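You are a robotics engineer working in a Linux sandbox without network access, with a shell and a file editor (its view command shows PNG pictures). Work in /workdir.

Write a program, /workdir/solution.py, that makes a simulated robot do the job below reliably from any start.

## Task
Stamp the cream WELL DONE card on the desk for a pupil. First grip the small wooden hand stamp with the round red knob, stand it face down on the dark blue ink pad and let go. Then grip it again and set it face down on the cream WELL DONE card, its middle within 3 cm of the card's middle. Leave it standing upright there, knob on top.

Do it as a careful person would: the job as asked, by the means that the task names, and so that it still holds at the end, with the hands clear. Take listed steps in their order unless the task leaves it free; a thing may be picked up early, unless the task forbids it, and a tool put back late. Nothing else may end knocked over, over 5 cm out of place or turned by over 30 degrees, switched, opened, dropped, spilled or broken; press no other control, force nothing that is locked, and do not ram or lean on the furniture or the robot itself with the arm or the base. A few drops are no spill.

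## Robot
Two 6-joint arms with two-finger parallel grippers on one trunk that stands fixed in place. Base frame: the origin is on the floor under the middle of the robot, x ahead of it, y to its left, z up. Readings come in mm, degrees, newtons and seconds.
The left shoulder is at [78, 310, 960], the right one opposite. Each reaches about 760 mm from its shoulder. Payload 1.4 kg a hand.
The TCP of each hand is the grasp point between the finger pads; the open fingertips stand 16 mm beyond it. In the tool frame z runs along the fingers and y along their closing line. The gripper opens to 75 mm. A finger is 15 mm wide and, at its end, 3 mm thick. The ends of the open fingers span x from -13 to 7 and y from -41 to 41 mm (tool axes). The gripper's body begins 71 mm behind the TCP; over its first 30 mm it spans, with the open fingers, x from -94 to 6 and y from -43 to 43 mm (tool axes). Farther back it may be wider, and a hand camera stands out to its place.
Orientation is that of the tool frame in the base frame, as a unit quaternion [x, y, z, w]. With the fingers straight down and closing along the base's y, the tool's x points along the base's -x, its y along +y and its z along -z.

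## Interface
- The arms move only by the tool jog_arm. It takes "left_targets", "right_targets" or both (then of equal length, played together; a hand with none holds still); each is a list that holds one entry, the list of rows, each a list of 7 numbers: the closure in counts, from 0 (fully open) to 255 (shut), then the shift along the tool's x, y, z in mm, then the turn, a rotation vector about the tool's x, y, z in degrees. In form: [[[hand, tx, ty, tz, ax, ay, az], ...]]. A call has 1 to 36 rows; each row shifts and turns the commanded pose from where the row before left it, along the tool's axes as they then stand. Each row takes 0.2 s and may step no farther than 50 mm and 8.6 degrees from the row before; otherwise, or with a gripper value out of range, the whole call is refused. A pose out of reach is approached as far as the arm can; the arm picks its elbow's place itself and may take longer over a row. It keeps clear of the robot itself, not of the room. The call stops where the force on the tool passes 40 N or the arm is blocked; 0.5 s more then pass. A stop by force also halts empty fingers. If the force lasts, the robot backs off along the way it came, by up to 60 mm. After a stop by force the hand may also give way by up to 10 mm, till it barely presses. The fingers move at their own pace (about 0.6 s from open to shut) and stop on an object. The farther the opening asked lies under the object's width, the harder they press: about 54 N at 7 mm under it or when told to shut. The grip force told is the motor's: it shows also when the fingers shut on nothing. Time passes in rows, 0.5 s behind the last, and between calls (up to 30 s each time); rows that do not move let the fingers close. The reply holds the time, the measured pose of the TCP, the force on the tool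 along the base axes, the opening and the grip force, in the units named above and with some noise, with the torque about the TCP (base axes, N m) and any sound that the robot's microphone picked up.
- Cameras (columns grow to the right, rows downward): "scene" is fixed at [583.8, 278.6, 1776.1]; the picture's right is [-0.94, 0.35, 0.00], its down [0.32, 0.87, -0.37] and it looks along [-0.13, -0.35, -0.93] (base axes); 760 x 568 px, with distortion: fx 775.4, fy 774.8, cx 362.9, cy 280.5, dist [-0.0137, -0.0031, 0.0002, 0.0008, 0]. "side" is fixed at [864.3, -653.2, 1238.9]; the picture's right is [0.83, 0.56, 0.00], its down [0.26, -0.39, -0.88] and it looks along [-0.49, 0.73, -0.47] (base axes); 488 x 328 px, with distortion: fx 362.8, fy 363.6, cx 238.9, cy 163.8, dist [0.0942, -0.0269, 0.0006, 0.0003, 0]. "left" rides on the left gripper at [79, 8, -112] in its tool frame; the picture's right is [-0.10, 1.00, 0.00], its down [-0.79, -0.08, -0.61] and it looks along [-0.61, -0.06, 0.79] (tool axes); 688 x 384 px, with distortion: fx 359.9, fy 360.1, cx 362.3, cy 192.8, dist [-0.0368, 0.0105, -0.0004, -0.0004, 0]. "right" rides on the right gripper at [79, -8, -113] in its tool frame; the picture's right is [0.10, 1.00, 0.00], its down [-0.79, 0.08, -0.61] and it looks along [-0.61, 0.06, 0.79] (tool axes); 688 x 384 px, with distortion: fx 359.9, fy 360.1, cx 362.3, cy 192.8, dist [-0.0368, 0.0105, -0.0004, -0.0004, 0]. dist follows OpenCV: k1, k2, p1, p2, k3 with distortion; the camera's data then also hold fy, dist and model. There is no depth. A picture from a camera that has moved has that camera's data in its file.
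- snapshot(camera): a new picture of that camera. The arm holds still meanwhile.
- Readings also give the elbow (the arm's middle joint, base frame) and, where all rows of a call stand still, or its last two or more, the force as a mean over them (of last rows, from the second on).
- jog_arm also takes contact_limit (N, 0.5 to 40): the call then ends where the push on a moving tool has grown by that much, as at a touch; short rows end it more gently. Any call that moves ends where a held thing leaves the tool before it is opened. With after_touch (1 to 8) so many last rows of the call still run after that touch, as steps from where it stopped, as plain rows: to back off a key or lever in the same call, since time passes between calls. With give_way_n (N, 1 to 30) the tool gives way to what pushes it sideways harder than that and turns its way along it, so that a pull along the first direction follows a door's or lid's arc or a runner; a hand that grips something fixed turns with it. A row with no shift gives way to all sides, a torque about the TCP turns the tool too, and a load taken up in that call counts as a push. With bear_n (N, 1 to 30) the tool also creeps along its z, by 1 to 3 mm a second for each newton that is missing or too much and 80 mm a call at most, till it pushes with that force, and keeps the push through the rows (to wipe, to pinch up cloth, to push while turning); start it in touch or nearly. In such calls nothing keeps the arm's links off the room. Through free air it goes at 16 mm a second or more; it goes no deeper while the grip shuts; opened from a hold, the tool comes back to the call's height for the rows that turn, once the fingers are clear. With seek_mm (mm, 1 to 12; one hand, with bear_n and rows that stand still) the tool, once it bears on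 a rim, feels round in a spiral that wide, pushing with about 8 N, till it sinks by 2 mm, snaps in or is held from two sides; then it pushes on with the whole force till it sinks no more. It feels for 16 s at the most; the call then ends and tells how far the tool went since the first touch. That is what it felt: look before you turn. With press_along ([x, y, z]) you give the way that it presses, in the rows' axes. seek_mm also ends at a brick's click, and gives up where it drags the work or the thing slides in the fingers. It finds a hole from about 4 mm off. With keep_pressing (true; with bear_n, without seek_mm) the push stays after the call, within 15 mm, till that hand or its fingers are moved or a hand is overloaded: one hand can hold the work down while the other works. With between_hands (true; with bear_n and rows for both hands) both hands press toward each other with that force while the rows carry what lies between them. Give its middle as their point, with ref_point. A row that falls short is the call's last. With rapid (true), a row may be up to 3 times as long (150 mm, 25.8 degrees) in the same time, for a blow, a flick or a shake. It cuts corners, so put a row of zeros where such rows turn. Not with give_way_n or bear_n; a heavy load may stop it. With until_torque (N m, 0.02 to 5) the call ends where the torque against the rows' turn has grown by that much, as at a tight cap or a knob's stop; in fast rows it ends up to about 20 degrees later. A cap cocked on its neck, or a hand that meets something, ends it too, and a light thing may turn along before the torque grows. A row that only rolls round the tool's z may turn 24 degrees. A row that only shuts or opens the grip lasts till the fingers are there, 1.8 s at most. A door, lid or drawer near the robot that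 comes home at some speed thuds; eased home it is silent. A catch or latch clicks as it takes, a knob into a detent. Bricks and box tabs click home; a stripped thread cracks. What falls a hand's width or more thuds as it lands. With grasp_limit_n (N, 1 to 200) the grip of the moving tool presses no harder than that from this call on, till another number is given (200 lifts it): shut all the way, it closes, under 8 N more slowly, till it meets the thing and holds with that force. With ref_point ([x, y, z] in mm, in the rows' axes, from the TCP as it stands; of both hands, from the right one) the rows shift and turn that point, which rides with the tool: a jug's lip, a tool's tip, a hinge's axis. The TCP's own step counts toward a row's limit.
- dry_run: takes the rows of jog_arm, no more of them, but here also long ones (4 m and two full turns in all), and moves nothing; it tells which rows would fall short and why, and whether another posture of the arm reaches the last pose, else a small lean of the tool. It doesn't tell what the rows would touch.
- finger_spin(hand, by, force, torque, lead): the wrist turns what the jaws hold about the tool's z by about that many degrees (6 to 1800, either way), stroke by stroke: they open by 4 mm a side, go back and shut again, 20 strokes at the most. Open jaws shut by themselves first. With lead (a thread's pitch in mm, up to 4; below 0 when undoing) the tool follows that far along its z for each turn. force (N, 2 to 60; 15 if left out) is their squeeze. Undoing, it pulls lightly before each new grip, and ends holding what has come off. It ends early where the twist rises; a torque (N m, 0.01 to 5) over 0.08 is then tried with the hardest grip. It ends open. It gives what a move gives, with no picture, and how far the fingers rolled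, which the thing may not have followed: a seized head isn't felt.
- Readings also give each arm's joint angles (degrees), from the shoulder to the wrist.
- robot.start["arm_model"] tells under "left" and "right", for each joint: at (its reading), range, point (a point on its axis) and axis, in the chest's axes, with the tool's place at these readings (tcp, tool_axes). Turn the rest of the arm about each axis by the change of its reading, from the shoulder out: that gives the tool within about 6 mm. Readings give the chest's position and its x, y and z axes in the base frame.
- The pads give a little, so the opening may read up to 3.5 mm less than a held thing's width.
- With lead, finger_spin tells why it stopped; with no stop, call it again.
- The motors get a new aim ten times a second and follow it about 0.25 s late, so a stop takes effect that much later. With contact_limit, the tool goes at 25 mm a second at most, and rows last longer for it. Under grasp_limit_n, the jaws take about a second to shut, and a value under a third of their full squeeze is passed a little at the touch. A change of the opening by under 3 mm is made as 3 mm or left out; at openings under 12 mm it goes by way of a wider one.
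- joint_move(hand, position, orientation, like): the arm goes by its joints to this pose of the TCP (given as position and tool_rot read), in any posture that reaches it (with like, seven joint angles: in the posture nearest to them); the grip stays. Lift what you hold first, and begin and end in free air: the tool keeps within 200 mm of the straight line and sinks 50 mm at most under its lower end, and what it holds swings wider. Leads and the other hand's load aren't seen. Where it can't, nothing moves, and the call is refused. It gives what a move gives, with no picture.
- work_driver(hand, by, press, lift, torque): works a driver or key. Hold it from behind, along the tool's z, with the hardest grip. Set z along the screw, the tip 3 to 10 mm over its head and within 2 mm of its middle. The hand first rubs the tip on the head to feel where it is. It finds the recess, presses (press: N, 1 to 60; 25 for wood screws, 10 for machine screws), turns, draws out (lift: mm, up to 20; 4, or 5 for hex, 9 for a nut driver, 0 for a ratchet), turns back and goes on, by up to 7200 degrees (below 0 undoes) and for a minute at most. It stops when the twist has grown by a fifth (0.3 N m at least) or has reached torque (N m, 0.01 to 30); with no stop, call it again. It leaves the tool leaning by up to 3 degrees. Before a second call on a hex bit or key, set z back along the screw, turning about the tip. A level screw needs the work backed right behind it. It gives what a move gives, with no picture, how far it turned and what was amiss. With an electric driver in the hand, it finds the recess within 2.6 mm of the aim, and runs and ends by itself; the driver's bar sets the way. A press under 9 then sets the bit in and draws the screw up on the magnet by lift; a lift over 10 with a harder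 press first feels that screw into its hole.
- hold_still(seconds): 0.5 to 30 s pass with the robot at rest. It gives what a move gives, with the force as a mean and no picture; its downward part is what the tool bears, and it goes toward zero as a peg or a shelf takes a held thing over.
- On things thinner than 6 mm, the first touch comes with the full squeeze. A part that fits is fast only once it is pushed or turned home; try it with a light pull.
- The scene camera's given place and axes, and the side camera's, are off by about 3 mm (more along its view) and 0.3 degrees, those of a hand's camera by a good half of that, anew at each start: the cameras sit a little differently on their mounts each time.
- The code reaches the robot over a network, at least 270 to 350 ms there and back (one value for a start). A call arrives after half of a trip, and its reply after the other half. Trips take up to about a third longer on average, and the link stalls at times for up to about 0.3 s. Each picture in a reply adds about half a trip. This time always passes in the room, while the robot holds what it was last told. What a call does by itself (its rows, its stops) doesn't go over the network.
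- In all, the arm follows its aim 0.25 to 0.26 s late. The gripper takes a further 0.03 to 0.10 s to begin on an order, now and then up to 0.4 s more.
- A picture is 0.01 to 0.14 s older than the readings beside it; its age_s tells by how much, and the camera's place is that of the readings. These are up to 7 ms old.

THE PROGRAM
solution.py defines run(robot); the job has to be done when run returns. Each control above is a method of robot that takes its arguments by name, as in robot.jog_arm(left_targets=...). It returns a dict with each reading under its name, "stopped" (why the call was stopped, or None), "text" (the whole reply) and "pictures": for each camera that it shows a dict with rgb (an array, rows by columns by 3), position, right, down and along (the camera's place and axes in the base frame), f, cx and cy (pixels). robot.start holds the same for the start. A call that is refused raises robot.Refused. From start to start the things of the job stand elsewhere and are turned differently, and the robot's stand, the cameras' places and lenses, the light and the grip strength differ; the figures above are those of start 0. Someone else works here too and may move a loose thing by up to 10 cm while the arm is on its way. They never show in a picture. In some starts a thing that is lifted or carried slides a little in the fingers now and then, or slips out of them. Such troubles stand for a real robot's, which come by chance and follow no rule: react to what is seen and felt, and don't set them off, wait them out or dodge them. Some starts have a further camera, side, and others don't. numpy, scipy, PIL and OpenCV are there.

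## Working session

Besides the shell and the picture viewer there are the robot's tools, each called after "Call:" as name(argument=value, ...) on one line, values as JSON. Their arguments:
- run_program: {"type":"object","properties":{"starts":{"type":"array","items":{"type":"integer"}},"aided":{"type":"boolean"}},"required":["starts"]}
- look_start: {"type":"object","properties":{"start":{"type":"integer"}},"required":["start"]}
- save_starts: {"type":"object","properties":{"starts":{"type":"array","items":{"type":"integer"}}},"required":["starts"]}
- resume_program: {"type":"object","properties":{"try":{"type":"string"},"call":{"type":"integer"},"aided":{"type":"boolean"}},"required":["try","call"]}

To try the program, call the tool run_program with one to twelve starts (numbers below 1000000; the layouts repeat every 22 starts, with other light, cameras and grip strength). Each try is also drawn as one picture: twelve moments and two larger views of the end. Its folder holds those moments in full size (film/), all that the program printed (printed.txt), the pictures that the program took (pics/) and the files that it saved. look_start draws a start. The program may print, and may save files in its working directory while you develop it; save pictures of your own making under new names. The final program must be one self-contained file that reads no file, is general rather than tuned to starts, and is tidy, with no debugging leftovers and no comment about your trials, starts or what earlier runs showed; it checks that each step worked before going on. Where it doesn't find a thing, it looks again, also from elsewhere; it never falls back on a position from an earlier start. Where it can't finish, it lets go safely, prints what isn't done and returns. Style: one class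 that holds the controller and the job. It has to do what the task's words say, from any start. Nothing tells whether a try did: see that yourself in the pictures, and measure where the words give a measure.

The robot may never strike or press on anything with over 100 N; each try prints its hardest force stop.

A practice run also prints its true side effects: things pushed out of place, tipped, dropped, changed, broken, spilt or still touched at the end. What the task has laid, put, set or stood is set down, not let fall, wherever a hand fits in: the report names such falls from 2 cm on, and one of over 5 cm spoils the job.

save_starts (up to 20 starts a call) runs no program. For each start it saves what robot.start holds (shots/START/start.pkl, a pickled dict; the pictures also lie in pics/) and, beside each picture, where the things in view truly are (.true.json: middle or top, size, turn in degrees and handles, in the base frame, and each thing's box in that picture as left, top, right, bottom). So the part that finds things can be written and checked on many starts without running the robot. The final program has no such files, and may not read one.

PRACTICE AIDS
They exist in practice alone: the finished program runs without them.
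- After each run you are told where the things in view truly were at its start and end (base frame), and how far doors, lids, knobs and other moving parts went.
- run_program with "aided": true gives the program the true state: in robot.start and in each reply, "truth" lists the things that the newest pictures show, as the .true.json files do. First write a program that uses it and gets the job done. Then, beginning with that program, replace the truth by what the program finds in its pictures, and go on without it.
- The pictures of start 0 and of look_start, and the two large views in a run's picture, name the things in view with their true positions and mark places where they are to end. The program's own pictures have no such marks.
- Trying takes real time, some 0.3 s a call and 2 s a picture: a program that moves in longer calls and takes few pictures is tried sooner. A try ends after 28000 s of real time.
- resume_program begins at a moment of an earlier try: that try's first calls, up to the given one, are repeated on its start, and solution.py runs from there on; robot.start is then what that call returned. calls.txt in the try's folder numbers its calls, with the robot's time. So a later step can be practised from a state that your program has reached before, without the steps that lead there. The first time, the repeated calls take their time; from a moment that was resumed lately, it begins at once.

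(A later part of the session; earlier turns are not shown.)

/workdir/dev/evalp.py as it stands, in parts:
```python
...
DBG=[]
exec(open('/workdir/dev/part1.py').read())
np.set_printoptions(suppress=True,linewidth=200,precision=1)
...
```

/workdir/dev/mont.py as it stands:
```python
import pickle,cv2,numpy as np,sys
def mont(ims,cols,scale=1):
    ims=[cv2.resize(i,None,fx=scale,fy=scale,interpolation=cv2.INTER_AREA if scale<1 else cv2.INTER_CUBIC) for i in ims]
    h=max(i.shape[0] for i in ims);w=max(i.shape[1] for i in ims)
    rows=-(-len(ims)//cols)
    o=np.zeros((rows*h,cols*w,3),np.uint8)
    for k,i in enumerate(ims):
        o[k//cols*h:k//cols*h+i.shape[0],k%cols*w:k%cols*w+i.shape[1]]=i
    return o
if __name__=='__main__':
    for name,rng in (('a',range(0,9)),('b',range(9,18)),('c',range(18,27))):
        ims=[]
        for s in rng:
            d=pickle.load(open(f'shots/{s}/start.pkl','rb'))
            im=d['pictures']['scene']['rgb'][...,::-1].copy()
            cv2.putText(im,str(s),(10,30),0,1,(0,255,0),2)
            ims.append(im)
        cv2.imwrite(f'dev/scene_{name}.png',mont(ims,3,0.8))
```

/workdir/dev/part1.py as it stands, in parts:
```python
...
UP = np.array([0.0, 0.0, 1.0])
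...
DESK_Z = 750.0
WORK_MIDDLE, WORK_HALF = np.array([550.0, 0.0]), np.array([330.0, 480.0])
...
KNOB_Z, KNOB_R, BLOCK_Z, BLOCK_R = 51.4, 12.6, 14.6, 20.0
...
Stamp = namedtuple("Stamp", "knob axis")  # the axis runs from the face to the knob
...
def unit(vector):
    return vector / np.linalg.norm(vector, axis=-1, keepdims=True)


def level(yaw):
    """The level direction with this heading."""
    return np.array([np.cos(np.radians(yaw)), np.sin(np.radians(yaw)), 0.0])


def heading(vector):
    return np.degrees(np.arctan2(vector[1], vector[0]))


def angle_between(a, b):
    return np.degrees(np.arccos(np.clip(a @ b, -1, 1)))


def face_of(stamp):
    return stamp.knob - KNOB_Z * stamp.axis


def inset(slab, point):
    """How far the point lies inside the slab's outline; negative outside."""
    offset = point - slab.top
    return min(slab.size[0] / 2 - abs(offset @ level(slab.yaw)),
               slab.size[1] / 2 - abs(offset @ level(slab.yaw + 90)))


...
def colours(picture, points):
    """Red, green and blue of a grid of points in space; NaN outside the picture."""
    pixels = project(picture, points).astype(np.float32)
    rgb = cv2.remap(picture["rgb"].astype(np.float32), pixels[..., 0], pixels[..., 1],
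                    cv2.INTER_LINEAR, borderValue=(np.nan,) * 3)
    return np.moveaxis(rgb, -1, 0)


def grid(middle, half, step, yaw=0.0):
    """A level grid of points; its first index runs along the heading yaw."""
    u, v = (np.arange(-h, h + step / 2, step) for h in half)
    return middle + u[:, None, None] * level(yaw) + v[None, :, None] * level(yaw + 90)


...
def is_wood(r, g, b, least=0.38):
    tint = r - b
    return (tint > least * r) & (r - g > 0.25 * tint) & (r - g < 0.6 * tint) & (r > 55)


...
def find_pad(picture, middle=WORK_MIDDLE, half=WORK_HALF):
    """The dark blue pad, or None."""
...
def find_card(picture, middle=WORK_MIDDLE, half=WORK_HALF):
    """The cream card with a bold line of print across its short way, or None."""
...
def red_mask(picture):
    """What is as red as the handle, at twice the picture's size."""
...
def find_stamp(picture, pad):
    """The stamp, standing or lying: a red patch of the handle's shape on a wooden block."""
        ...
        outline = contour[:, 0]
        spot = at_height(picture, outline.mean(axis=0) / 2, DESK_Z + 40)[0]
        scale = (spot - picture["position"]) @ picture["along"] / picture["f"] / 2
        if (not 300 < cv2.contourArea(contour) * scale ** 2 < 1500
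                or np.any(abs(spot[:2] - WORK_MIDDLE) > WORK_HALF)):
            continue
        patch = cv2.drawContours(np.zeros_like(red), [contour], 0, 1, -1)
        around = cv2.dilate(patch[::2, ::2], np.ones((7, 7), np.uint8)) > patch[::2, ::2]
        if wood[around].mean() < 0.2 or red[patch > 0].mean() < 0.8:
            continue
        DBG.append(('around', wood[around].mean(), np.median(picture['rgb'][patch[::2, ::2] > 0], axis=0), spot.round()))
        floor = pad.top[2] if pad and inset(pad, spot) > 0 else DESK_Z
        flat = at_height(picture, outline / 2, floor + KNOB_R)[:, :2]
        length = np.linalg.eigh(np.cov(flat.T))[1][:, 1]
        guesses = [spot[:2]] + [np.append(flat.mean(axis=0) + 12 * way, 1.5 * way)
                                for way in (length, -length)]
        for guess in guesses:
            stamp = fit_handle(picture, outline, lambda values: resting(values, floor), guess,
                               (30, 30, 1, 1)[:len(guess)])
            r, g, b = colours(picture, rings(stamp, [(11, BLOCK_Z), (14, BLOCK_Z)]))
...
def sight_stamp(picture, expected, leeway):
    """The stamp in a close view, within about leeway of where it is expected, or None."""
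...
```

```bash
cd /workdir; python3 - <<'E'
s=open('dev/part1.py').read()
s=s.replace("""        if wood[around].mean() < 0.2 or red[patch > 0].mean() < 0.8:
            continue
        DBG.append(('around', wood[around].mean(), np.median(picture['rgb'][patch[::2, ::2] > 0], axis=0), spot.round()))
""","""        r, g, _ = np.median(picture["rgb"][patch[::2, ::2] > 0], axis=0)
        if wood[around].mean() < 0.2 or g > 0.53 * r or r < 40:
            continue
""")
open('dev/part1.py','w').write(s)
E
cat > dev/part2.py <<'E'


# ---------------------------------------------------------------- the arms

HOLD = np.array([-7.0, 0.0, -12.0])  # the knob's place between the fingers, in the tool frame
OPEN, SHUT = 55, 255
LEANS = (35, 40, 45, 50)  # of the fingers from the plumb line; more lean reaches farther
CLEARANCE = 25.0  # of the carried stamp over the desk
FRICTION_LAG = np.array([0.2, 0.8, 0.5, 0.4, 0.35, 0.3])  # of each joint behind its command
JOINTS = np.arange(6)

Pose = namedtuple("Pose", "position turn")


def build_arm(name, start):
    """An arm's model and the state of its control."""
    model, chest = start["arm_model"][name], np.array(start["chest position"])
    axes = np.array(start["chest axes"])
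    real = [i for i, axis in enumerate(model["axis"]) if any(axis)]
    limits = np.array(model["range"])[real] + (4, -4)
    limits[2, 0] = 14  # the elbow stays bent
    return SimpleNamespace(
        name=name, real=real, limits=limits, at=np.array(model["at"])[real],
        points=np.array(model["point"])[real] @ axes + chest,
        axes=unit(np.array(model["axis"])[real] @ axes),
        tcp=np.array(model["tcp"]) @ axes + chest,
        turn=Rotation.from_matrix((np.array(model["tool_axes"]) @ axes).T).as_matrix(),
        lead=np.array([-FRICTION_LAG, FRICTION_LAG]), way=np.zeros(6, int),
        command=None, closure=0, parked=False)


def forward(arm, joints):
    """The tool's pose at these joint angles, and each joint's place and axis."""
    turns = Rotation.from_rotvec(arm.axes * np.radians(joints - arm.at)[:, None]).as_matrix()
    turn, shift, points, axes = np.eye(3), np.zeros(3), [], []
    for point, axis, joint_turn in zip(arm.points, arm.axes, turns):
        points.append(turn @ point + shift)
        axes.append(turn @ axis)
        shift = shift + turn @ (point - joint_turn @ point)
        turn = turn @ joint_turn
    pose = Pose(turn @ arm.tcp + shift, Rotation.from_matrix(turn @ arm.turn))
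    return pose, np.array(points), np.array(axes)


def inverse(arm, goal, seed=None):
    """The joint angles that come nearest to a pose, and whether they reach it."""
    joints = arm.at if seed is None else seed
    for _ in range(40):
        pose, points, axes = forward(arm, joints)
        error = np.append(goal.position - pose.position,
                          200 * (goal.turn * pose.turn.inv()).as_rotvec())
        if np.linalg.norm(error) < 0.05:
            break
        slopes = np.hstack([np.cross(axes, pose.position - points), 200 * axes])
        step = np.degrees(np.linalg.solve(slopes @ slopes.T + 30 * np.eye(6), slopes @ error))
        joints = np.clip(joints + step * 20 / max(abs(step).max(), 20), *arm.limits.T)
    return joints, np.linalg.norm(error) < 1


def bearing(arm, point):
    """The heading from the shoulder to a point."""
    return heading(point - arm.points[0])


def tool_turn(yaw, lean):
    """Fingers pointing down and, by lean, toward the heading yaw; they close level."""
    return Rotation.from_euler("ZY", [yaw, 180 - lean], degrees=True)


def holding(knob, turn, hold=HOLD):
    """The tool's pose that brings its point hold to the place knob."""
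    return Pose(knob - turn.apply(hold), turn)


def shifted(pose, shift):
    return Pose(pose.position + shift, pose.turn)


def stood_off(pose, distance):
    """The pose drawn back and up, along a line on which the hand camera keeps the stamp in view."""
    fingers = pose.turn.apply(UP)
    return shifted(pose, distance * unit(0.4 * UP - fingers * (1, 1, 0)))


def folded(arm, yaw):
    """The arm drawn in, high and clear of the desk."""
    place = arm.points[0] + 230 * level(yaw)
    return Pose(np.append(place[:2], DESK_Z + 245), tool_turn(yaw, 15))


def least_lean(arm, place):
    """The least lean with which the arm holds the stamp at this place with reach to spare."""
    yaw = bearing(arm, place)
    knob = place + KNOB_Z * UP + 20 * level(yaw)
    return next((lean for lean in LEANS if inverse(arm, holding(knob, tool_turn(yaw, lean)))[1]),
                np.inf)


# ---------------------------------------------------------------- the job

class StampJob:
    """Looks at the desk, does the next step that is due, and looks again to check it."""

    def __init__(self, robot):
        self.robot = robot
        self.reading = robot.start
        self.arms = [build_arm(name, robot.start) for name in ("right", "left")]
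        for arm in self.arms:
            arm.command = self.pose(arm)
        self.inked = False

    # ------------------------------------------------------------ readings

    def pose(self, arm):
        return Pose(np.array(self.reading[arm.name + "_position"], float),
                    Rotation.from_quat(self.reading[arm.name + "_tool_rot"]))

    def joints(self, arm):
        read = np.array(self.reading[arm.name + "_joint angles"])[arm.real]
        return inverse(arm, self.pose(arm), read)[0]

    def holds(self, arm):
        return arm.closure == SHUT and 10 < self.reading[arm.name + "_finger_gap"] < 30

    def picture(self, camera):
        return self.robot.snapshot(camera=camera)["pictures"][camera]

    # ------------------------------------------------------------ moving

    def jog(self, arm, poses, **options):
        """Command these poses, one a row. Tells whether the arm ran through without a stop."""
        rows, last = [], arm.command
        for pose in poses:
            shift = last.turn.inv().apply(pose.position - last.position)
            turn = (last.turn.inv() * pose.turn).as_rotvec(degrees=True)
            parts = int(max(np.linalg.norm(shift) / 48, np.linalg.norm(turn) / 8)) + 1
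            for part in range(parts):
                back = Rotation.from_rotvec(-turn * part / parts, degrees=True)
                rows.append([arm.closure, *(back.apply(shift) / parts).tolist(),
                             *(turn / parts).tolist()])
            last = pose
        for first in range(0, len(rows), 36):
            targets = {arm.name + "_targets": [rows[first:first + 36]]}
            self.reading = self.robot.jog_arm(**targets, **options)
            if self.reading["stopped"]:
                arm.command = self.pose(arm)
                return False
        arm.command = last
        return True

    def follow(self, arm, path, free=True):
        """Run through joint angles, each joint's command leading by what its friction takes.

        After a move through free air, what is left of the error corrects those leads.
        """
        at, poses = self.joints(arm), []
        for joints in path:
            moving = abs(joints - at) > 0.06
            arm.way = np.where(moving, joints > at, arm.way)
            at = np.where(moving, joints, at)
            poses.append(forward(arm, joints + arm.lead[arm.way, JOINTS])[0])
        arm.parked = False
        if not self.jog(arm, poses):
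            return False
        DBG.append(('track', (self.pose(arm).position - forward(arm, path[-1])[0].position), (path[-1] - self.joints(arm))*10, arm.lead[arm.way, JOINTS]*10))
        if free:
            arm.lead[arm.way, JOINTS] += np.clip(path[-1] - self.joints(arm), -0.5, 0.5)
            arm.lead = np.clip(arm.lead, -2.5, 2.5)
        return True

    def move(self, arm, goal, speed=90.0, free=True):
        """Go straight to a pose, easing in and out; speed is the mean, in mm a second."""
        here, joints, path = self.pose(arm), self.joints(arm), []
        shift, turn = goal.position - here.position, (goal.turn * here.turn.inv()).as_rotvec()
        rows = int(max(np.linalg.norm(shift), 250 * np.linalg.norm(turn)) / (0.2 * speed)) + 2
        for share in (1 - np.cos(np.linspace(0, np.pi, rows + 1)[1:])) / 2:
            pose = Pose(here.position + share * shift, Rotation.from_rotvec(share * turn) * here.turn)
            joints = inverse(arm, pose, joints)[0]
            path.append(joints)
        return self.follow(arm, path, free)

    def travel(self, arm, *goals):
        """Go through poses by the joints, with an empty hand."""
        path = [self.joints(arm)]
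        for goal in goals:
            start = path[-1]
            change = inverse(arm, goal, start)[0] - start
            rows = int(abs(change).max() / 6) + 2
            shares = (1 - np.cos(np.linspace(0, np.pi, rows + 1)[1:])) / 2
            path.extend(start + shares[:, None] * change)
        return self.follow(arm, path[1:])

    def settle(self, arm, goal, tolerance):
        """Make up for what the arm lies off the goal."""
        for _ in range(3):
            if np.linalg.norm(self.pose(arm).position - goal.position) < tolerance:
                break
            if not self.move(arm, goal, speed=30):
                return False
        return True

    def set_fingers(self, arm, closure, **options):
        arm.closure = closure
        return self.jog(arm, [arm.command] * 2, **options)

    def park(self, arm):
        """Draw the arm in along its own line, then swing it out of the cameras' view."""
        if not arm.parked:
            yaw, outward = bearing(arm, self.pose(arm).position), np.sign(arm.points[0, 1])
            arm.parked = self.travel(arm, folded(arm, yaw), folded(arm, 8 * outward))

    # ------------------------------------------------------------ looking

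    def survey(self):
        """The stamp, the pad and the card, seen with the arms out of the way."""
        for arm in self.arms:
            self.park(arm)
        stamp = pad = card = None
        for camera in ("scene", "scene", "side"):
            if camera in self.robot.start["pictures"] and not (stamp and pad and card):
                picture = self.picture(camera)
                pad = pad or find_pad(picture)
                card = card or find_card(picture)
                stamp = stamp or find_stamp(picture, pad)
        DBG.append(('survey', stamp and stamp.knob, stamp and angle_between(stamp.axis, UP), pad and pad.top, card and card.top))
        return stamp, pad, card

    def in_hand(self, arm, held):
        """The held stamp in the tool frame, as the hand camera sees it now."""
        position, turn = self.pose(arm)
        expected = Stamp(position + turn.apply(held.knob), turn.apply(held.axis))
        seen = sight_stamp(self.picture(arm.name), expected, 20)
        if seen is None:
            return held
        DBG.append(('inhand', turn.inv().apply(seen.knob - position), np.degrees(seen.axis[:2])))
        return Stamp(turn.inv().apply(seen.knob - position), turn.inv().apply(seen.axis))

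    # ------------------------------------------------------------ handling the stamp

    def reach_for(self, arm, stamp, turn):
        """Bring the open fingers round the knob. Gives the stamp as the hand sees it, or None."""
        arm.closure = OPEN
        self.travel(arm, folded(arm, bearing(arm, stamp.knob)),
                    stood_off(holding(stamp.knob, turn), 90))
        leeway = 40
        for distance in (35, 0, 0, 0, 0, None):
            seen = sight_stamp(self.picture(arm.name), stamp, leeway)
            DBG.append(('seen', seen and seen.knob, seen and np.degrees(seen.axis[:2]), seen and self.pose(arm).turn.inv().apply(seen.knob - self.pose(arm).position)))
            if seen is None or np.linalg.norm(seen.knob - stamp.knob) > leeway:
                break
            stamp, leeway, here = seen, 20, self.pose(arm)
            error = here.turn.inv().apply(stamp.knob - here.position) - HOLD
            if np.all(abs(error) < ((3, 1.5, 3) if distance is not None else (5, 4, 5))):
                return stamp
            if distance is None or not self.move(arm, stood_off(holding(stamp.knob, turn), distance), 50):
                break
        self.back_off(arm)
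        return None

    def back_off(self, arm):
        """Open the hand and take it away from the stamp."""
        if arm.closure != OPEN:
            self.set_fingers(arm, OPEN)
        self.move(arm, stood_off(self.pose(arm), 90))

    def set_down(self, arm, goal):
        """Lower the stamp till what it stands on holds the hand up. goal is where that should be."""
        for depth in (8, 13, 18, 24, 30):
            if not self.move(arm, shifted(goal, -depth * UP), speed=25, free=False):
                break
            DBG.append(('down', depth, self.pose(arm).position - goal.position))
            if self.pose(arm).position[2] - (goal.position[2] - depth) > 5:
                break
        self.picture(arm.name)  # DBG
        self.jog(arm, [forward(arm, self.joints(arm) + arm.lead.mean(axis=0))[0]])

    def carry(self, arm, lean, stamp, place, find=None):
        """Take the stamp up and stand it at the place; find locates the thing that lies there."""
        yaw = bearing(arm, stamp.knob)
        seen = self.reach_for(arm, stamp, tool_turn(yaw, lean))
        if seen is None:
            return False
        grip = self.pose(arm)
        self.set_fingers(arm, SHUT)
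        if not self.holds(arm):
            self.back_off(arm)
            return False
        held = Stamp(HOLD, grip.turn.inv().apply(seen.axis))
        held = self.in_hand(arm, held)  # DBG
        drift = seen.knob - stamp.knob

        def over(point, height):
            """The pose that holds the stamp's face at this height over the point."""
            swing = Rotation.from_euler("z", bearing(arm, point) - yaw, degrees=True)
            knob = np.append(point[:2], height + KNOB_Z) + swing.apply(drift)
            return holding(knob, swing * tool_turn(yaw, lean), held.knob)

        origin, high = face_of(stamp), DESK_Z + CLEARANCE
        way = (origin - place) * (1, 1, 0)
        stops = [origin] + [place + 100 * unit(way)] * int(np.linalg.norm(way) > 130) + [place]
        while stops:
            goal = over(stops.pop(0), high)
            if not (self.move(arm, goal) and self.settle(arm, goal, 4) and self.holds(arm)):
                self.picture(arm.name)  # DBG
                self.back_off(arm)
                return False
            held = self.in_hand(arm, held)
            slab = find and find(self.picture("scene"), place[:2], (200, 200))
            DBG.append(('slab', slab and slab.top))
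            if slab and np.linalg.norm(slab.top - place) > 8:
                place = slab.top
                stops = [place]
        self.set_down(arm, over(place, place[2]))
        self.back_off(arm)
        self.picture(arm.name)  # DBG
        return True

    def relay_place(self, stamp, place):
        """A bare spot of the desk, near the stamp's way, that both arms reach."""
        points = grid(np.append(WORK_MIDDLE, DESK_Z), WORK_HALF, 4.0)
        bare = cv2.medianBlur(is_wood(*colours(self.picture("scene"), points)).astype(np.uint8), 3)
        room = 4.0 * cv2.distanceTransform(bare, cv2.DIST_L2, 5)
        reach = np.max([np.linalg.norm((points - arm.points[0])[..., :2], axis=-1)
                        for arm in self.arms], axis=0)
        detour = sum(np.linalg.norm(points - end, axis=-1) for end in (face_of(stamp), place))
        cost = detour + 4 * np.maximum(reach - 610, 0) + 20 * np.maximum(70 - room, 0)
        best = np.unravel_index(cost.argmin(), cost.shape)
        return points[best] if room[best] > 40 else None

    def bring(self, stamp, place, find=None):
        """Stand the stamp at the place, or, if no arm reaches both, where the other arm takes over."""
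        for target in (place, None):
            if target is None:
                target, find = self.relay_place(stamp, place), None
                if target is None:
                    return False
            leans = [max(least_lean(arm, face_of(stamp)), least_lean(arm, target)) for arm in self.arms]
            DBG.append(('plan', target, leans))
            if min(leans) < np.inf:
                return self.carry(self.arms[np.argmin(leans)], min(leans), stamp, target, find) and find is not None
        return False

    def work(self):
        """Do the job. Gives what is left undone, or None."""
        placed = False
        for _ in range(12):
            stamp, pad, card = self.survey()
            if not (stamp and pad and card):
                return "not found"
            if angle_between(stamp.axis, UP) > 40:
                return "lying"
            self.inked = self.inked or placed and inset(pad, face_of(stamp)) > 14
            if not self.inked:
                placed = self.bring(stamp, pad.top, find_pad)
            elif placed and np.linalg.norm((face_of(stamp) - card.top)[:2]) < 20:
                return None
            else:
                placed = self.bring(stamp, card.top, find_card)
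        return "too many tries"


def run(robot):
    print(StampJob(robot).work())
E
cat > dev/wrap.py <<'E'


# ======== development wrapper
import pickle as _pk
np.set_printoptions(suppress=True, linewidth=250, precision=1)
class _D(list):
    def append(self, e):
        if e[0] in ('pad', 'card', 'stamp'): return
        _out.write('      ' + ' '.join(f'{x:.2f}' if isinstance(x, (float, np.floating)) else str(x) for x in e) + '\n')
DBG = _D()
class _Proxy:
    def __init__(s, r):
        s._r = r; s.start = r.start; s.Refused = r.Refused; s.log = [('start', {}, r.start)]; s.h = 'right'
    def __getattr__(s, n):
        f = getattr(s._r, n)
        def g(**kw):
            r = f(**kw); s.log.append((n, kw, r))
            T = {t['name']: t for t in r.get('truth') or []}
            st = T.get('marking stamp'); ts = f"T{st['centre']} tilt {st['tilt']}" if st else ''
            for k in ('ink pad', 'award card'):
                if k in T and T[k]['centre'] != s.__dict__.setdefault(k, T[k]['centre']):
                    ts += f" {k} MOVED {s.__dict__[k]}->{T[k]['centre']}"; s.__dict__[k] = T[k]['centre']
            if n == 'snapshot': _out.write(f"{len(s.log)-1} snap {kw['camera']} {ts}\n")
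            else:
                for h in ('left', 'right'):
                    if h + '_targets' in kw: s.h = h
                h = s.h; rows = kw.get(h + '_targets', [[]])[0]
                snd = [l for l in r['text'].split('\n') if not l.startswith(('left', 'right', 'chest', 'time'))]
                _out.write(f"{len(s.log)-1} {n} {h} {len(rows)}r t{r['time_s']} p{r[h+'_position']} F{r[h+'_force']} gap {r[h+'_finger_gap']} {r[h+'_grasp_force']} {ts} {snd or ''}\n")
            return r
        return g
_run = run
def run(robot):
    global _out
    _out = open('trace.txt', 'w'); p = _Proxy(robot)
    try: _run(p)
    finally:
        _out.close(); _pk.dump(p.log, open('log.pkl', 'wb'))
E
cat dev/part1.py dev/part2.py dev/wrap.py > solution.py; python3 -c "import solution"
```

```text
(no output)
```

Call:
run_program(starts=[0], aided=true)

```text
start 0: the program ran to its end; ended at 102 s after 63 calls; force stops 0; side effects: none; picture: runs/004_start0/film.png
truly, at the start (base frame, mm): marking stamp middle [524.0, 88.0, 782.0], turned 170.0 degrees; ink pad middle [662.0, -234.0, 756.0], turned 65.0 degrees; award card middle [646.0, -21.0, 751.0], turned -92.0 degrees; specimen slide middle [465.0, 490.0, 751.0], turned -87.0 degrees; specimen slide middle [515.0, 490.0, 751.0], turned -86.0 degrees; specimen slide middle [565.0, 490.0, 751.0], turned -87.0 degrees; recipe card in a pouch middle [480.0, 660.0, 751.0], turned -90.0 degrees; rechargeable battery middle [585.0, 340.0, 757.0], turned -2.0 degrees; rechargeable battery middle [585.0, 308.0, 757.0], turned -5.0 degrees; teaching clock minute hand middle [566.0, -430.0, 899.0], turned to -0.0 degrees (shut 0.0, open 360.0); teaching clock hour hand middle [572.0, -430.0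, 887.0], turned to 0.0 degrees (shut 0.0, open 360.0); rechargeable battery middle [585.0, 276.0, 757.0], turned -3.0 degrees; rechargeable battery middle [585.0, 244.0, 757.0], turned -2.0 degrees; teaching clock middle [585.0, -430.0, 857.0], turned -90.0 degrees; recipe card in a pouch middle [585.0, 660.0, 751.0], turned -90.0 degrees; microscope lamp switch middle [680.0, 435.0, 784.0], turned to 0.0 degrees (shut 0.0, open 24.0)
truly, at the end (base frame, mm): marking stamp middle [646.0, -16.0, 783.0], turned 157.0 degrees; ink pad middle [662.0, -234.0, 756.0], turned 66.0 degrees; award card middle [654.0, -16.0, 751.0], turned -92.0 degrees; teaching clock minute hand middle [566.0, -430.0, 899.0], turned to -0.0 degrees (shut 0.0, open 360.0); teaching clock hour hand middle [572.0, -430.0, 887.0], turned to 0.0 degrees (shut 0.0, open 360.0); specimen slide middle [465.0, 490.0, 751.0], turned -87.0 degrees; teaching clock middle [585.0, -430.0, 857.0], turned -90.0 degrees; specimen slide middle [515.0, 490.0, 751.0], turned -86.0 degrees; rechargeable battery middle [585.0, 340.0, 757.0], turned -2.0 degrees; rechargeable battery middle [585.0, 308.0, 757.0], turned -5.0 degrees; rechargeable battery middle [585.0, 276.0, 757.0], turned -3.0 degrees; rechargeable battery middle [585.0, 244.0, 757.0], turned -2.0 degrees; specimen slide middle [565.0, 490.0, 751.0], turned -87.0 degrees
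truly, parts that move: teaching clock minute hand turns from 0 (shut) to 360 (open) degrees: -0 at the start, -0 to -0 on the way, -0 at the end; teaching clock hour hand turns from 0 (shut) to 360 (open) degrees: 0 at the start, 0 to 0 on the way, 0 at the end; microscope lamp switch turns from 0 (shut) to 24 (open) degrees: 0 at the start, 0 to 0 on the way, 0 at the end; rock drawer slides from 0 (shut) to 336 (open) mm: 0 at the start, 0 to 0 on the way, 0 at the end; second charger spring contact slides from 0 (shut) to 5 (open) mm: -0 at the start, -0 to -0 on the way, -0 at the end; first charger spring contact slides from 0 (shut) to 5 (open) mm: -0 at the start, -0 to -0 on the way, -0 at the end; globe ball turns from 0 (shut) to 360 (open) degrees: 0 at the start, 0 to 0 on the way, 0 at the end
None
```

```bash
cd /workdir/runs/004_start0; grep -v "snap\|sight" trace.txt | sed 's/  */ /g; s/jog_arm //; s/\.0,/,/g; s/\[ /[/g' | sed -E 's/^( track [^]]*\]).*/\1/' | tr '\n' '|' | sed 's/| track/ e/g' | tr '|' '\n'; grep sight trace.txt | tr -d ' \nsight'
```

```text
1 right 16r t4.0 p[287.6, -334.8, 996.0] F[2.7, 1.9, 0.5] gap 74.9 0.0 T[524, 88, 782.0] tilt 0  e [-0.3 -2.8 1. ]
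2 left 14r t7.6 p[285.4, 329.7, 995.3] F[-2.1, 0.2, -1.7] gap 74.9 0.1 T[524, 88, 782.0] tilt 0  e [-2.5 -2.3 0.3]
 survey [520.2 82.6 801.4] 0.00 [658. -240. 762.] [642. -26. 752.]
 plan [658. -240. 762.] [35, inf]
4 right 22r t14.4 p[459.7, 38.7, 838.1] F[-5.2, -4, 0.5] gap 59.0 0.1 T[524, 88, 782.0] tilt 0  e [-4.6 2.6 -0.9]
 seen [530.4 79. 788.6] [3.2 3.4] [-38.2 -14.9 86. ]
6 right 8r t17.7 p[507, 61.7, 794.4] F[-5.6, -3.2, 0.4] gap 59.0 0.0 T[524, 88, 782.0] tilt 0  e [-2.2 0.3 -0.3]
 seen [533.6 81.5 791.3] [6.9 6.4] [-25.5 -1.8 21.4]
8 right 5r t20.4 p[535.5, 82, 777.3] F[-7.7, -6.4, 0.6] gap 59.0 0.0 T[524, 88, 782.0] tilt 0  e [1. -0.3 -0.2]
 seen [531.9 80. 795. ] [1.7 2.1] [-6.8 0.7 -16.9]
10 right 2r t22.5 p[532, 79.3, 773.4] F[11.7, 9.4, -2.5] gap 59.0 0.1 T[524, 88, 782.0] tilt 0  e [-0.8 -1.4 -7.8]
 seen [532.6 80.6 794.7] [0.7 1.4] [-13.1 0.6 -16.8]
12 right 2r t24.7 p[533.1, 80.6, 779.0] F[-0.9, -1.2, -0.7] gap 59.0 0.0 T[524, 88, 782.0] tilt 0  e [-0.3 -0.7 -1.8]
 seen [532.1 80.7 795.2] [1.2 1.7] [-8.6 0.7 -13.7]
14 right 2r t26.9 p[534.1, 81.4, 780.8] F[5.8, 4.6, -0.2] gap 22.7 54.2 T[525, 87, 783.0] tilt 2 
 inhand [-5.5 -1.9 -14.2] [0.4 -2. ]
16 right 3r t29.4 p[533.8, 83.9, 803.8] F[13.3, 10.3, -1.1] gap 22.7 54.1 T[526, 88, 804.0] tilt 2  e [0.1 -0.5 -1.6]
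 inhand [-3.6 -2.1 -15.6] [-2.3 -4. ]
 slab [658. -240. 762.]
19 right 16r t35.0 p[629.8, -151.8, 799.2] F[-8.2, -0.9, 0.1] gap 22.7 54.2 T[623, -147, 804.0] tilt 2  e [-4.2 -0.6 -6.1]
20 right 3r t36.6 p[630.5, -153.1, 800.0] F[-8.4, -1.7, 0.5] gap 22.7 53.9 T[623, -149, 805.0] tilt 2  e [-3.5 -1.9 -5.3]
21 right 3r t38.1 p[632, -151.7, 802.1] F[-6.3, -0.7, -1.0] gap 22.7 54.3 T[625, -148, 807.0] tilt 2  e [-2. -0.5 -3.2]
 inhand [-8.1 0. -2.3] [-9. -3.6]
 slab None
24 right 7r t41.9 p[662.2, -247.8, 815.9] F[-10.1, -1.3, -0.3] gap 22.7 54.3 T[658, -243, 819.0] tilt 3  e [0.7 1. 2.3]
 inhand [-2.9 0.5 -9.6] [-14.6 1.2]
 slab [656. -240. 762.]
27 right 7r t45.9 p[675.2, -250.1, 793.7] F[-14.8, -1, 1.2] gap 22.7 54.2 T[672, -245, 795.0] tilt 3  e [5.3 -1.6 4.1]
 down 8 [5.3 -1.6 -3.9]
28 right 4r t47.5 p[675.3, -248.3, 794.1] F[12.8, 1.1, -0.4] gap 22.7 54.1 T[672, -246, 795.0] tilt 3  e [5.4 0.2 9.5]
 down 13 [5.4 0.2 -3.5]
30 right 1r t49.1 p[676.3, -249.6, 797.9] F[-7, 0.1, -0.8] gap 22.7 54.2 T[673, -245, 799.0] tilt 3 
31 right 2r t50.6 p[676.8, -249.3, 798.1] F[0.8, 0.1, -0.3] gap 58.7 0.0 T[674, -244, 794.0] tilt 0 
32 right 6r t52.7 p[606, -258.2, 855.6] F[9.6, 2.5, -0.6] gap 58.7 0.1 T[674, -244, 794.0] tilt 0  e [3.4 -1.6 7.1]
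34 right 18r t57.7 p[285.4, -330.4, 996.8] F[-0.3, 0.8, 0.3] gap 58.7 0.2 T[674, -244, 794.0] tilt 0  e [-2.5 1.6 1.8]
 survey [669. -248.9 813.4] 0.00 [658. -240. 762.] [642. -26. 752.]
 plan [642. -26. 752.] [45, inf]
36 right 16r t63.4 p[598.3, -254.4, 845.4] F[-2, -0.6, -0.1] gap 58.7 0.0 T[674, -244, 794.0] tilt 0  e [3.8 0.7 1.1]
 seen [675.9 -245.1 795.6] [3. 1.6] [-19.6 2.2 90.5]
38 right 8r t66.7 p[651, -247.7, 802.3] F[-6.1, -0.6, 0.8] gap 58.7 0.0 T[674, -244, 794.0] tilt 0  e [2. -0.4 2.9]
 seen [679.5 -245.1 799. ] [2.8 1.2] [-17.7 -0. 22.7]
40 right 5r t69.3 p[684.3, -245.1, 787.0] F[-11.3, -1.4, 1.5] gap 58.7 0.0 T[674, -244, 794.0] tilt 0  e [1.3 -0.3 1.4]
 seen [679.9 -245.7 801.7] [3.1 1.2] [-7.3 -0.3 -13.5]
42 right 2r t71.7 p[685, -245.1, 787.2] F[-1.1, -0.5, 1.4] gap 22.7 53.6 T[674, -245, 795.0] tilt 2 ink pad MOVED [662, -234, 756.0]->[663, -234, 756.0] 
 inhand [-12.3 1.2 -0.2] [-3.8 5. ]
44 right 3r t74.1 p[671.9, -248.2, 799.6] F[6.7, 1.1, -2.1] gap 22.7 54.7 T[662, -247, 802.0] tilt 4 ink pad MOVED [663, -234, 756.0]->[662, -234, 756.0]  e [0.4 -0.5 -6.3]
45 right 3r t75.6 p[670.3, -248.5, 800.5] F[5.3, 0.9, -2.4] gap 22.7 53.6 T[660, -247, 803.0] tilt 4  e [-1.2 -0.8 -5.4]
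46 right 2r t76.9 p[670.1, -247.7, 805.9] F[-3.5, -0.4, -2.7] gap 22.7 53.9 T[660, -247, 809.0] tilt 4  e [-1.4 -0. -0. ]
 inhand [-8. -1.9 -0.5] [-1.2 2.4]
 slab [642. -26. 752.]
49 right 9r t81.2 p[654.4, -121.3, 803.3] F[-6.2, -2, -0.4] gap 22.7 54.1 T[644, -122, 806.0] tilt 4  e [-4.1 -1.6 -5.4]
50 right 3r t82.8 p[658.6, -118.6, 806.9] F[4, 0.2, 0.1] gap 22.7 53.9 T[648, -120, 809.0] tilt 4  e [0.1 1.1 -1.8]
 inhand [-10.2 -1.1 3.8] [5.7 8.2]
 slab [642. -26. 752.]
53 right 7r t86.5 p[641.3, -23.3, 812.1] F[-4.1, -2.7, -0.7] gap 22.7 53.4 T[632, -23, 812.0] tilt 5  e [-0.3 -0.8 1.9]
 inhand [-7.2 -1.7 -3.4] [16.7 13. ]
 slab [642. -24. 752.]
56 right 9r t90.7 p[652.1, -16.2, 787.3] F[-4.5, -2.8, 1.9] gap 22.7 53.8 T[644, -16, 786.0] tilt 5 award card MOVED [646, -21, 751.0]->[655, -16, 751.0]  e [4.1 2.7 11.1]
 down 8 [4.1 2.7 3.1]
58 right 1r t92.3 p[652.5, -16.1, 788.1] F[12.8, 5.5, -2.0] gap 22.7 53.8 T[644, -15, 786.0] tilt 5 
59 right 2r t93.7 p[651.9, -15.8, 786.5] F[6.6, 3.3, -0.7] gap 58.7 0.0 T[646, -16, 783.0] tilt 0 award card MOVED [655, -16, 751.0]->[654, -16, 751.0] 
60 right 6r t95.8 p[581.9, -48.7, 834.0] F[8.9, 3.8, -2.2] gap 58.7 0.1 T[646, -16, 783.0] tilt 0  e [1.3 0.5 3.9]
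62 right 22r t101.8 p[285.2, -331.2, 995.7] F[-0.5, -0.9, -0.4] gap 58.7 0.1 T[646, -16, 783.0] tilt 0  e [-2.7 0.8 0.7]
 survey [641.8 -22.3 801.4] 0.00 [658. -242. 762.] [650. -22. 752.]
0.970.940.960.960.960.880.900.830.800.960.970.930.780.880.890.90
```

```bash
cd /workdir; grep -B1 track runs/004_start0/trace.txt | grep -v '^--' | sed -E 's/^([0-9]+) jog_arm (\w+) ([0-9]+r).*/\1 \3/; s/track \[[^]]*\]//' | paste - - | sed 's/  */ /g' | head -24
cat > dev/inh.py <<'E'
import pickle,sys,glob,numpy as np
from mont import mont
DBG=[]
exec(open('/workdir/dev/part1.py').read())
log=pickle.load(open(glob.glob(f'runs/{sys.argv[1]}*/log.pkl')[0],'rb'))
a=[];b=[]
for i in eval(sys.argv[2]):
    c=list(log[i][2]['pictures'].values())[0]
    a.append(cv2.resize((255*(c['rgb'][:200,260:450,::-1][::-1,::-1]/255)**.7).astype(np.uint8),None,fx=1.3,fy=1.3))
    b.append(cv2.resize(np.dstack([red_mask(c)[:400,520:900][::-1,::-1]*255]*3),None,fx=.65,fy=.65))
cv2.imwrite('dev/m.png',mont(a+b,len(a)))
E
python3 dev/inh.py 004 "[13,15,22,25,43,51,54]"
```

```text
1 16r	 [ 2.4 4.1 -1.2 2.1 -6. 1. ] [-2. -8. 5. -4. 3.5 -3. ]
2 14r	 [-2. 8.7 -6.1 0.3 3.1 -3.4] [ 2. -8. 5. -4. -3.5 3. ]
4 22r	 [-3.6 -1.1 2.2 -7.3 4.1 -5.9] [ 2. 8. -5. -1.9 -3.5 3. ]
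6 8r	 [-2.4 1.2 -1.8 -2.3 -2.4 0.4] [ 0.4 6.9 -2.8 4. 0.6 -2. ]
8 5r	 [ 0.8 -2.1 3.6 -1.5 0.1 0.5] [-2. 8.1 -4.6 1.7 -1.8 -2. ]
10 2r	 [ 0.7 -7.4 -1.5 4.3 0.3 -0. ] [-1.6 -3.9 3.8 -6.9 -1.8 -1.5]
12 2r	 [ 0.3 -3.5 4.1 -4.3 -0.3 -0.3] [-0.9 -8.9 -0.9 0.2 -1.5 -1.6]
16 3r	 [ 0.6 -3.1 3.3 -2.4 1.4 2.2] [ -0.7 -12.4 3.2 -4.1 -1.5 -1.8]
19 16r	 [ -1.2 -0.1 -11.2 3.7 -2.8 0.2] [-1.2 6. 6.5 -6.4 -0.1 0.4]
20 3r	 [ 1.4 0. -9.6 2.5 1.6 0.3] [-2.4 6. 1.5 -2.7 -1.8 0.6]
21 3r	 [ 0.6 -1.2 -3.2 -0.5 2.3 0.5] [-0. 6. -3.5 -0.2 -2.9 1. ]
24 7r	 [-1.8 5.3 -7.4 7.5 -2.9 0.8] [-1. 4.7 -6.7 -0.7 -0.6 -1.5]
27 7r	 [ 1.7 -7.6 21.7 -7.4 -0.9 0. ] [ -2.8 9.7 -11.7 -2.6 -0.2 -0.7]
28 4r	 [ 0.2 2.2 12.8 -3.5 -0.1 0.7] [ 0.6 -15.5 2.2 -2.6 -0.2 -0.7]
32 6r	 [ 1.7 4.8 4.3 0.2 -0.6 0.8] [ -2.8 -15.5 2.2 -2.6 -0.2 -0.7]
34 18r	 [-0.7 9.4 -3.3 -1.9 1.9 -5.5] [ -1.1 -10.6 6.5 4.3 -3.5 1.5]
36 16r	 [ 0.5 -5.3 10.6 -3.1 3.9 3.1] [ 0.6 9.7 -11.7 -2.4 -1.6 0.1]
38 8r	 [0.8 1.8 0.4 3.5 2.2 5.3] [ 1.1 4.7 -6.7 2.5 2.2 -3.5]
40 5r	 [-0.2 -0.4 3. -0.6 -1.4 3.3] [ 1.9 6.6 -6.3 6. 4.5 1.5]
44 3r	 [ 0.5 -10. 6.5 -0.9 -1.2 -3.7] [-1.8 -5.6 3.2 -5.6 -0.8 4.7]
45 3r	 [ 0.3 -5.1 -0.7 1.5 -2.4 -3.4] [ -1.3 -10.6 8.2 -6.5 -2. 3.1]
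46 2r	 [ 0.8 -0.6 5. -10.8 3.4 0.9] [ -1. -15.6 -3.3 5.4 -4.3 -0.3]
49 9r	 [ 0.2 -0.6 -6.2 -3.1 -0.8 -1. ] [1.6 6.2 1.7 0.4 3.1 1. ]
50 3r	 [-0.8 -3.6 3.3 -0.7 0.1 -0.6] [ 1.8 5.6 -3.3 -5. -0.9 0.6]
```

View /workdir/dev/m.png

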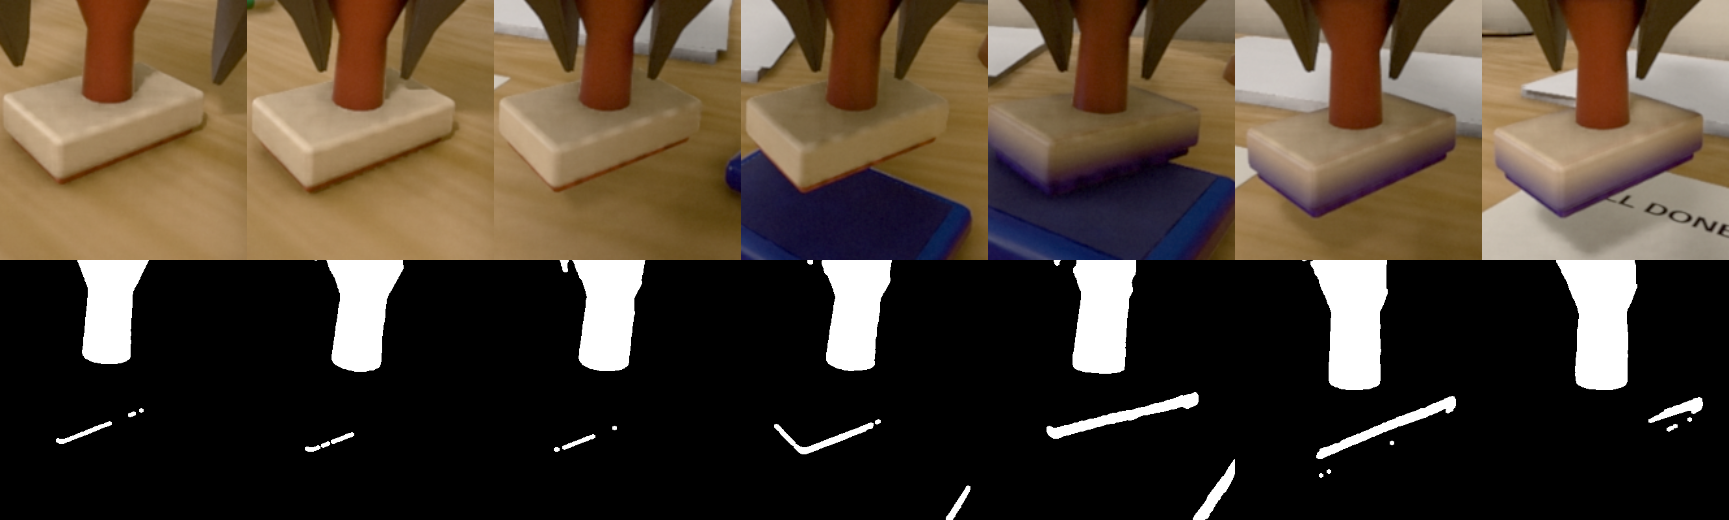

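```bash
cd /workdir; sed -i 's/\[:200,260:450,/[110:290,290:430,/; s/\[:400,520:900\]/[220:580,580:860]/' dev/inh.py; python3 dev/inh.py 004 "[13,15,22,25,43,51,54]"; python3 - <<'E'
import pickle
log=pickle.load(open('/workdir/runs/004_start0/log.pkl','rb'))
for i in (13,22,51):
    im=log[i][2]['pictures']['right']['rgb']; print(i,im[228:231,310:400:7].mean(0).astype(int).tolist())
E
```

```text
13 [[22, 12, 0], [17, 8, 0], [14, 8, 2], [64, 40, 24], [40, 9, 1], [47, 6, 0], [52, 6, 0], [58, 7, 2], [57, 8, 2], [59, 8, 1], [59, 7, 0], [53, 7, 1], [59, 31, 27]]
22 [[28, 16, 1], [41, 27, 11], [129, 115, 97], [3, 0, 0], [9, 0, 0], [17, 0, 0], [22, 1, 0], [25, 1, 0], [23, 2, 1], [12, 0, 0], [3, 0, 0], [16, 8, 2], [22, 10, 1]]
51 [[27, 14, 0], [48, 34, 17], [161, 147, 126], [168, 151, 128], [3, 0, 0], [11, 0, 0], [12, 1, 1], [15, 0, 0], [17, 0, 0], [10, 0, 0], [114, 102, 87], [32, 22, 6], [27, 16, 2]]
```

View /workdir/dev/m.png

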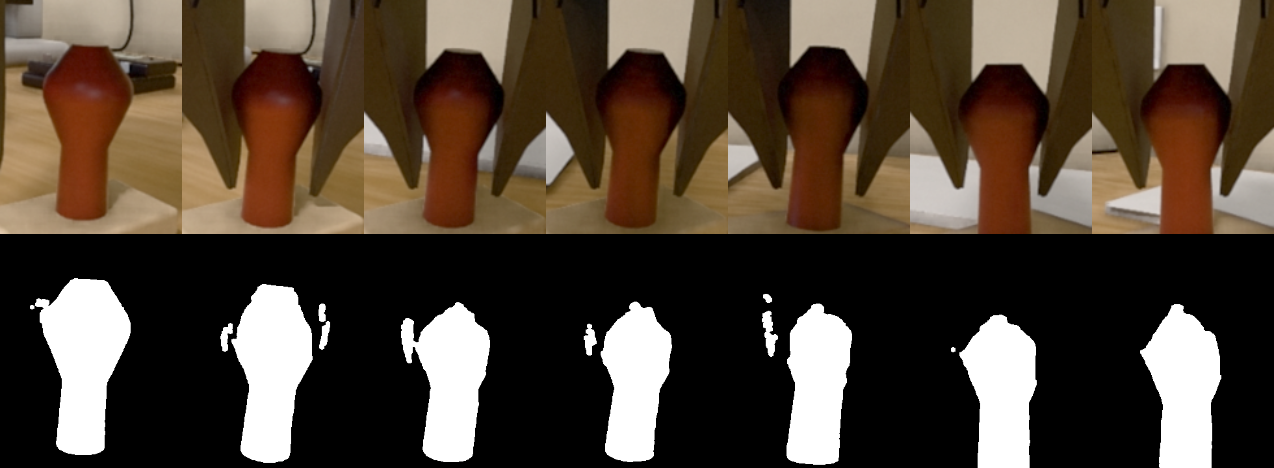

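```bash
cd /workdir; cat > dev/ident.py <<'E'

def run(robot):
    import pickle
    j=StampJob(robot); rng=np.random.default_rng(int(robot.start['left_position'][0])); out=[]
    for a in j.arms: j.park(a)
    for arm in j.arms:
        g=folded(arm,8*np.sign(arm.points[0,1]))
        j.reading=robot.joint_move(hand=arm.name,position=g.position.tolist(),orientation=g.turn.as_quat().tolist()); arm.command=g
        print(j.reading['time_s'],j.pose(arm).position-g.position)
        j.travel(arm,folded(arm,bearing(arm,np.array([560,0,0]))))
        for x,lean in ((500,35),(620,45)):
            c=np.array([x,0,880.]);R=tool_turn(bearing(arm,c),lean)
            j.travel(arm,Pose(c,R))
            for gain in (0,1):
                for speed in (20,45,90):
                    for k in range(5):
                        arm.lead=gain*np.array([-FRICTION_LAG,FRICTION_LAG])
                        goal=Pose(c+rng.uniform(-20,20,3),R);q0=j.joints(arm)
                        j.move(arm,goal,speed,free=False)
                        q=j.joints(arm);qt=inverse(arm,goal,q)[0]
                        out.append((arm.name,x,gain,speed,qt-q0,qt-q,j.pose(arm).position-goal.position))
        j.park(arm)
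    pickle.dump(out,open('id.pkl','wb'))
E
cat dev/part1.py dev/part2.py dev/ident.py dev/wrap.py > solution.py
```

```text
(no output)
```

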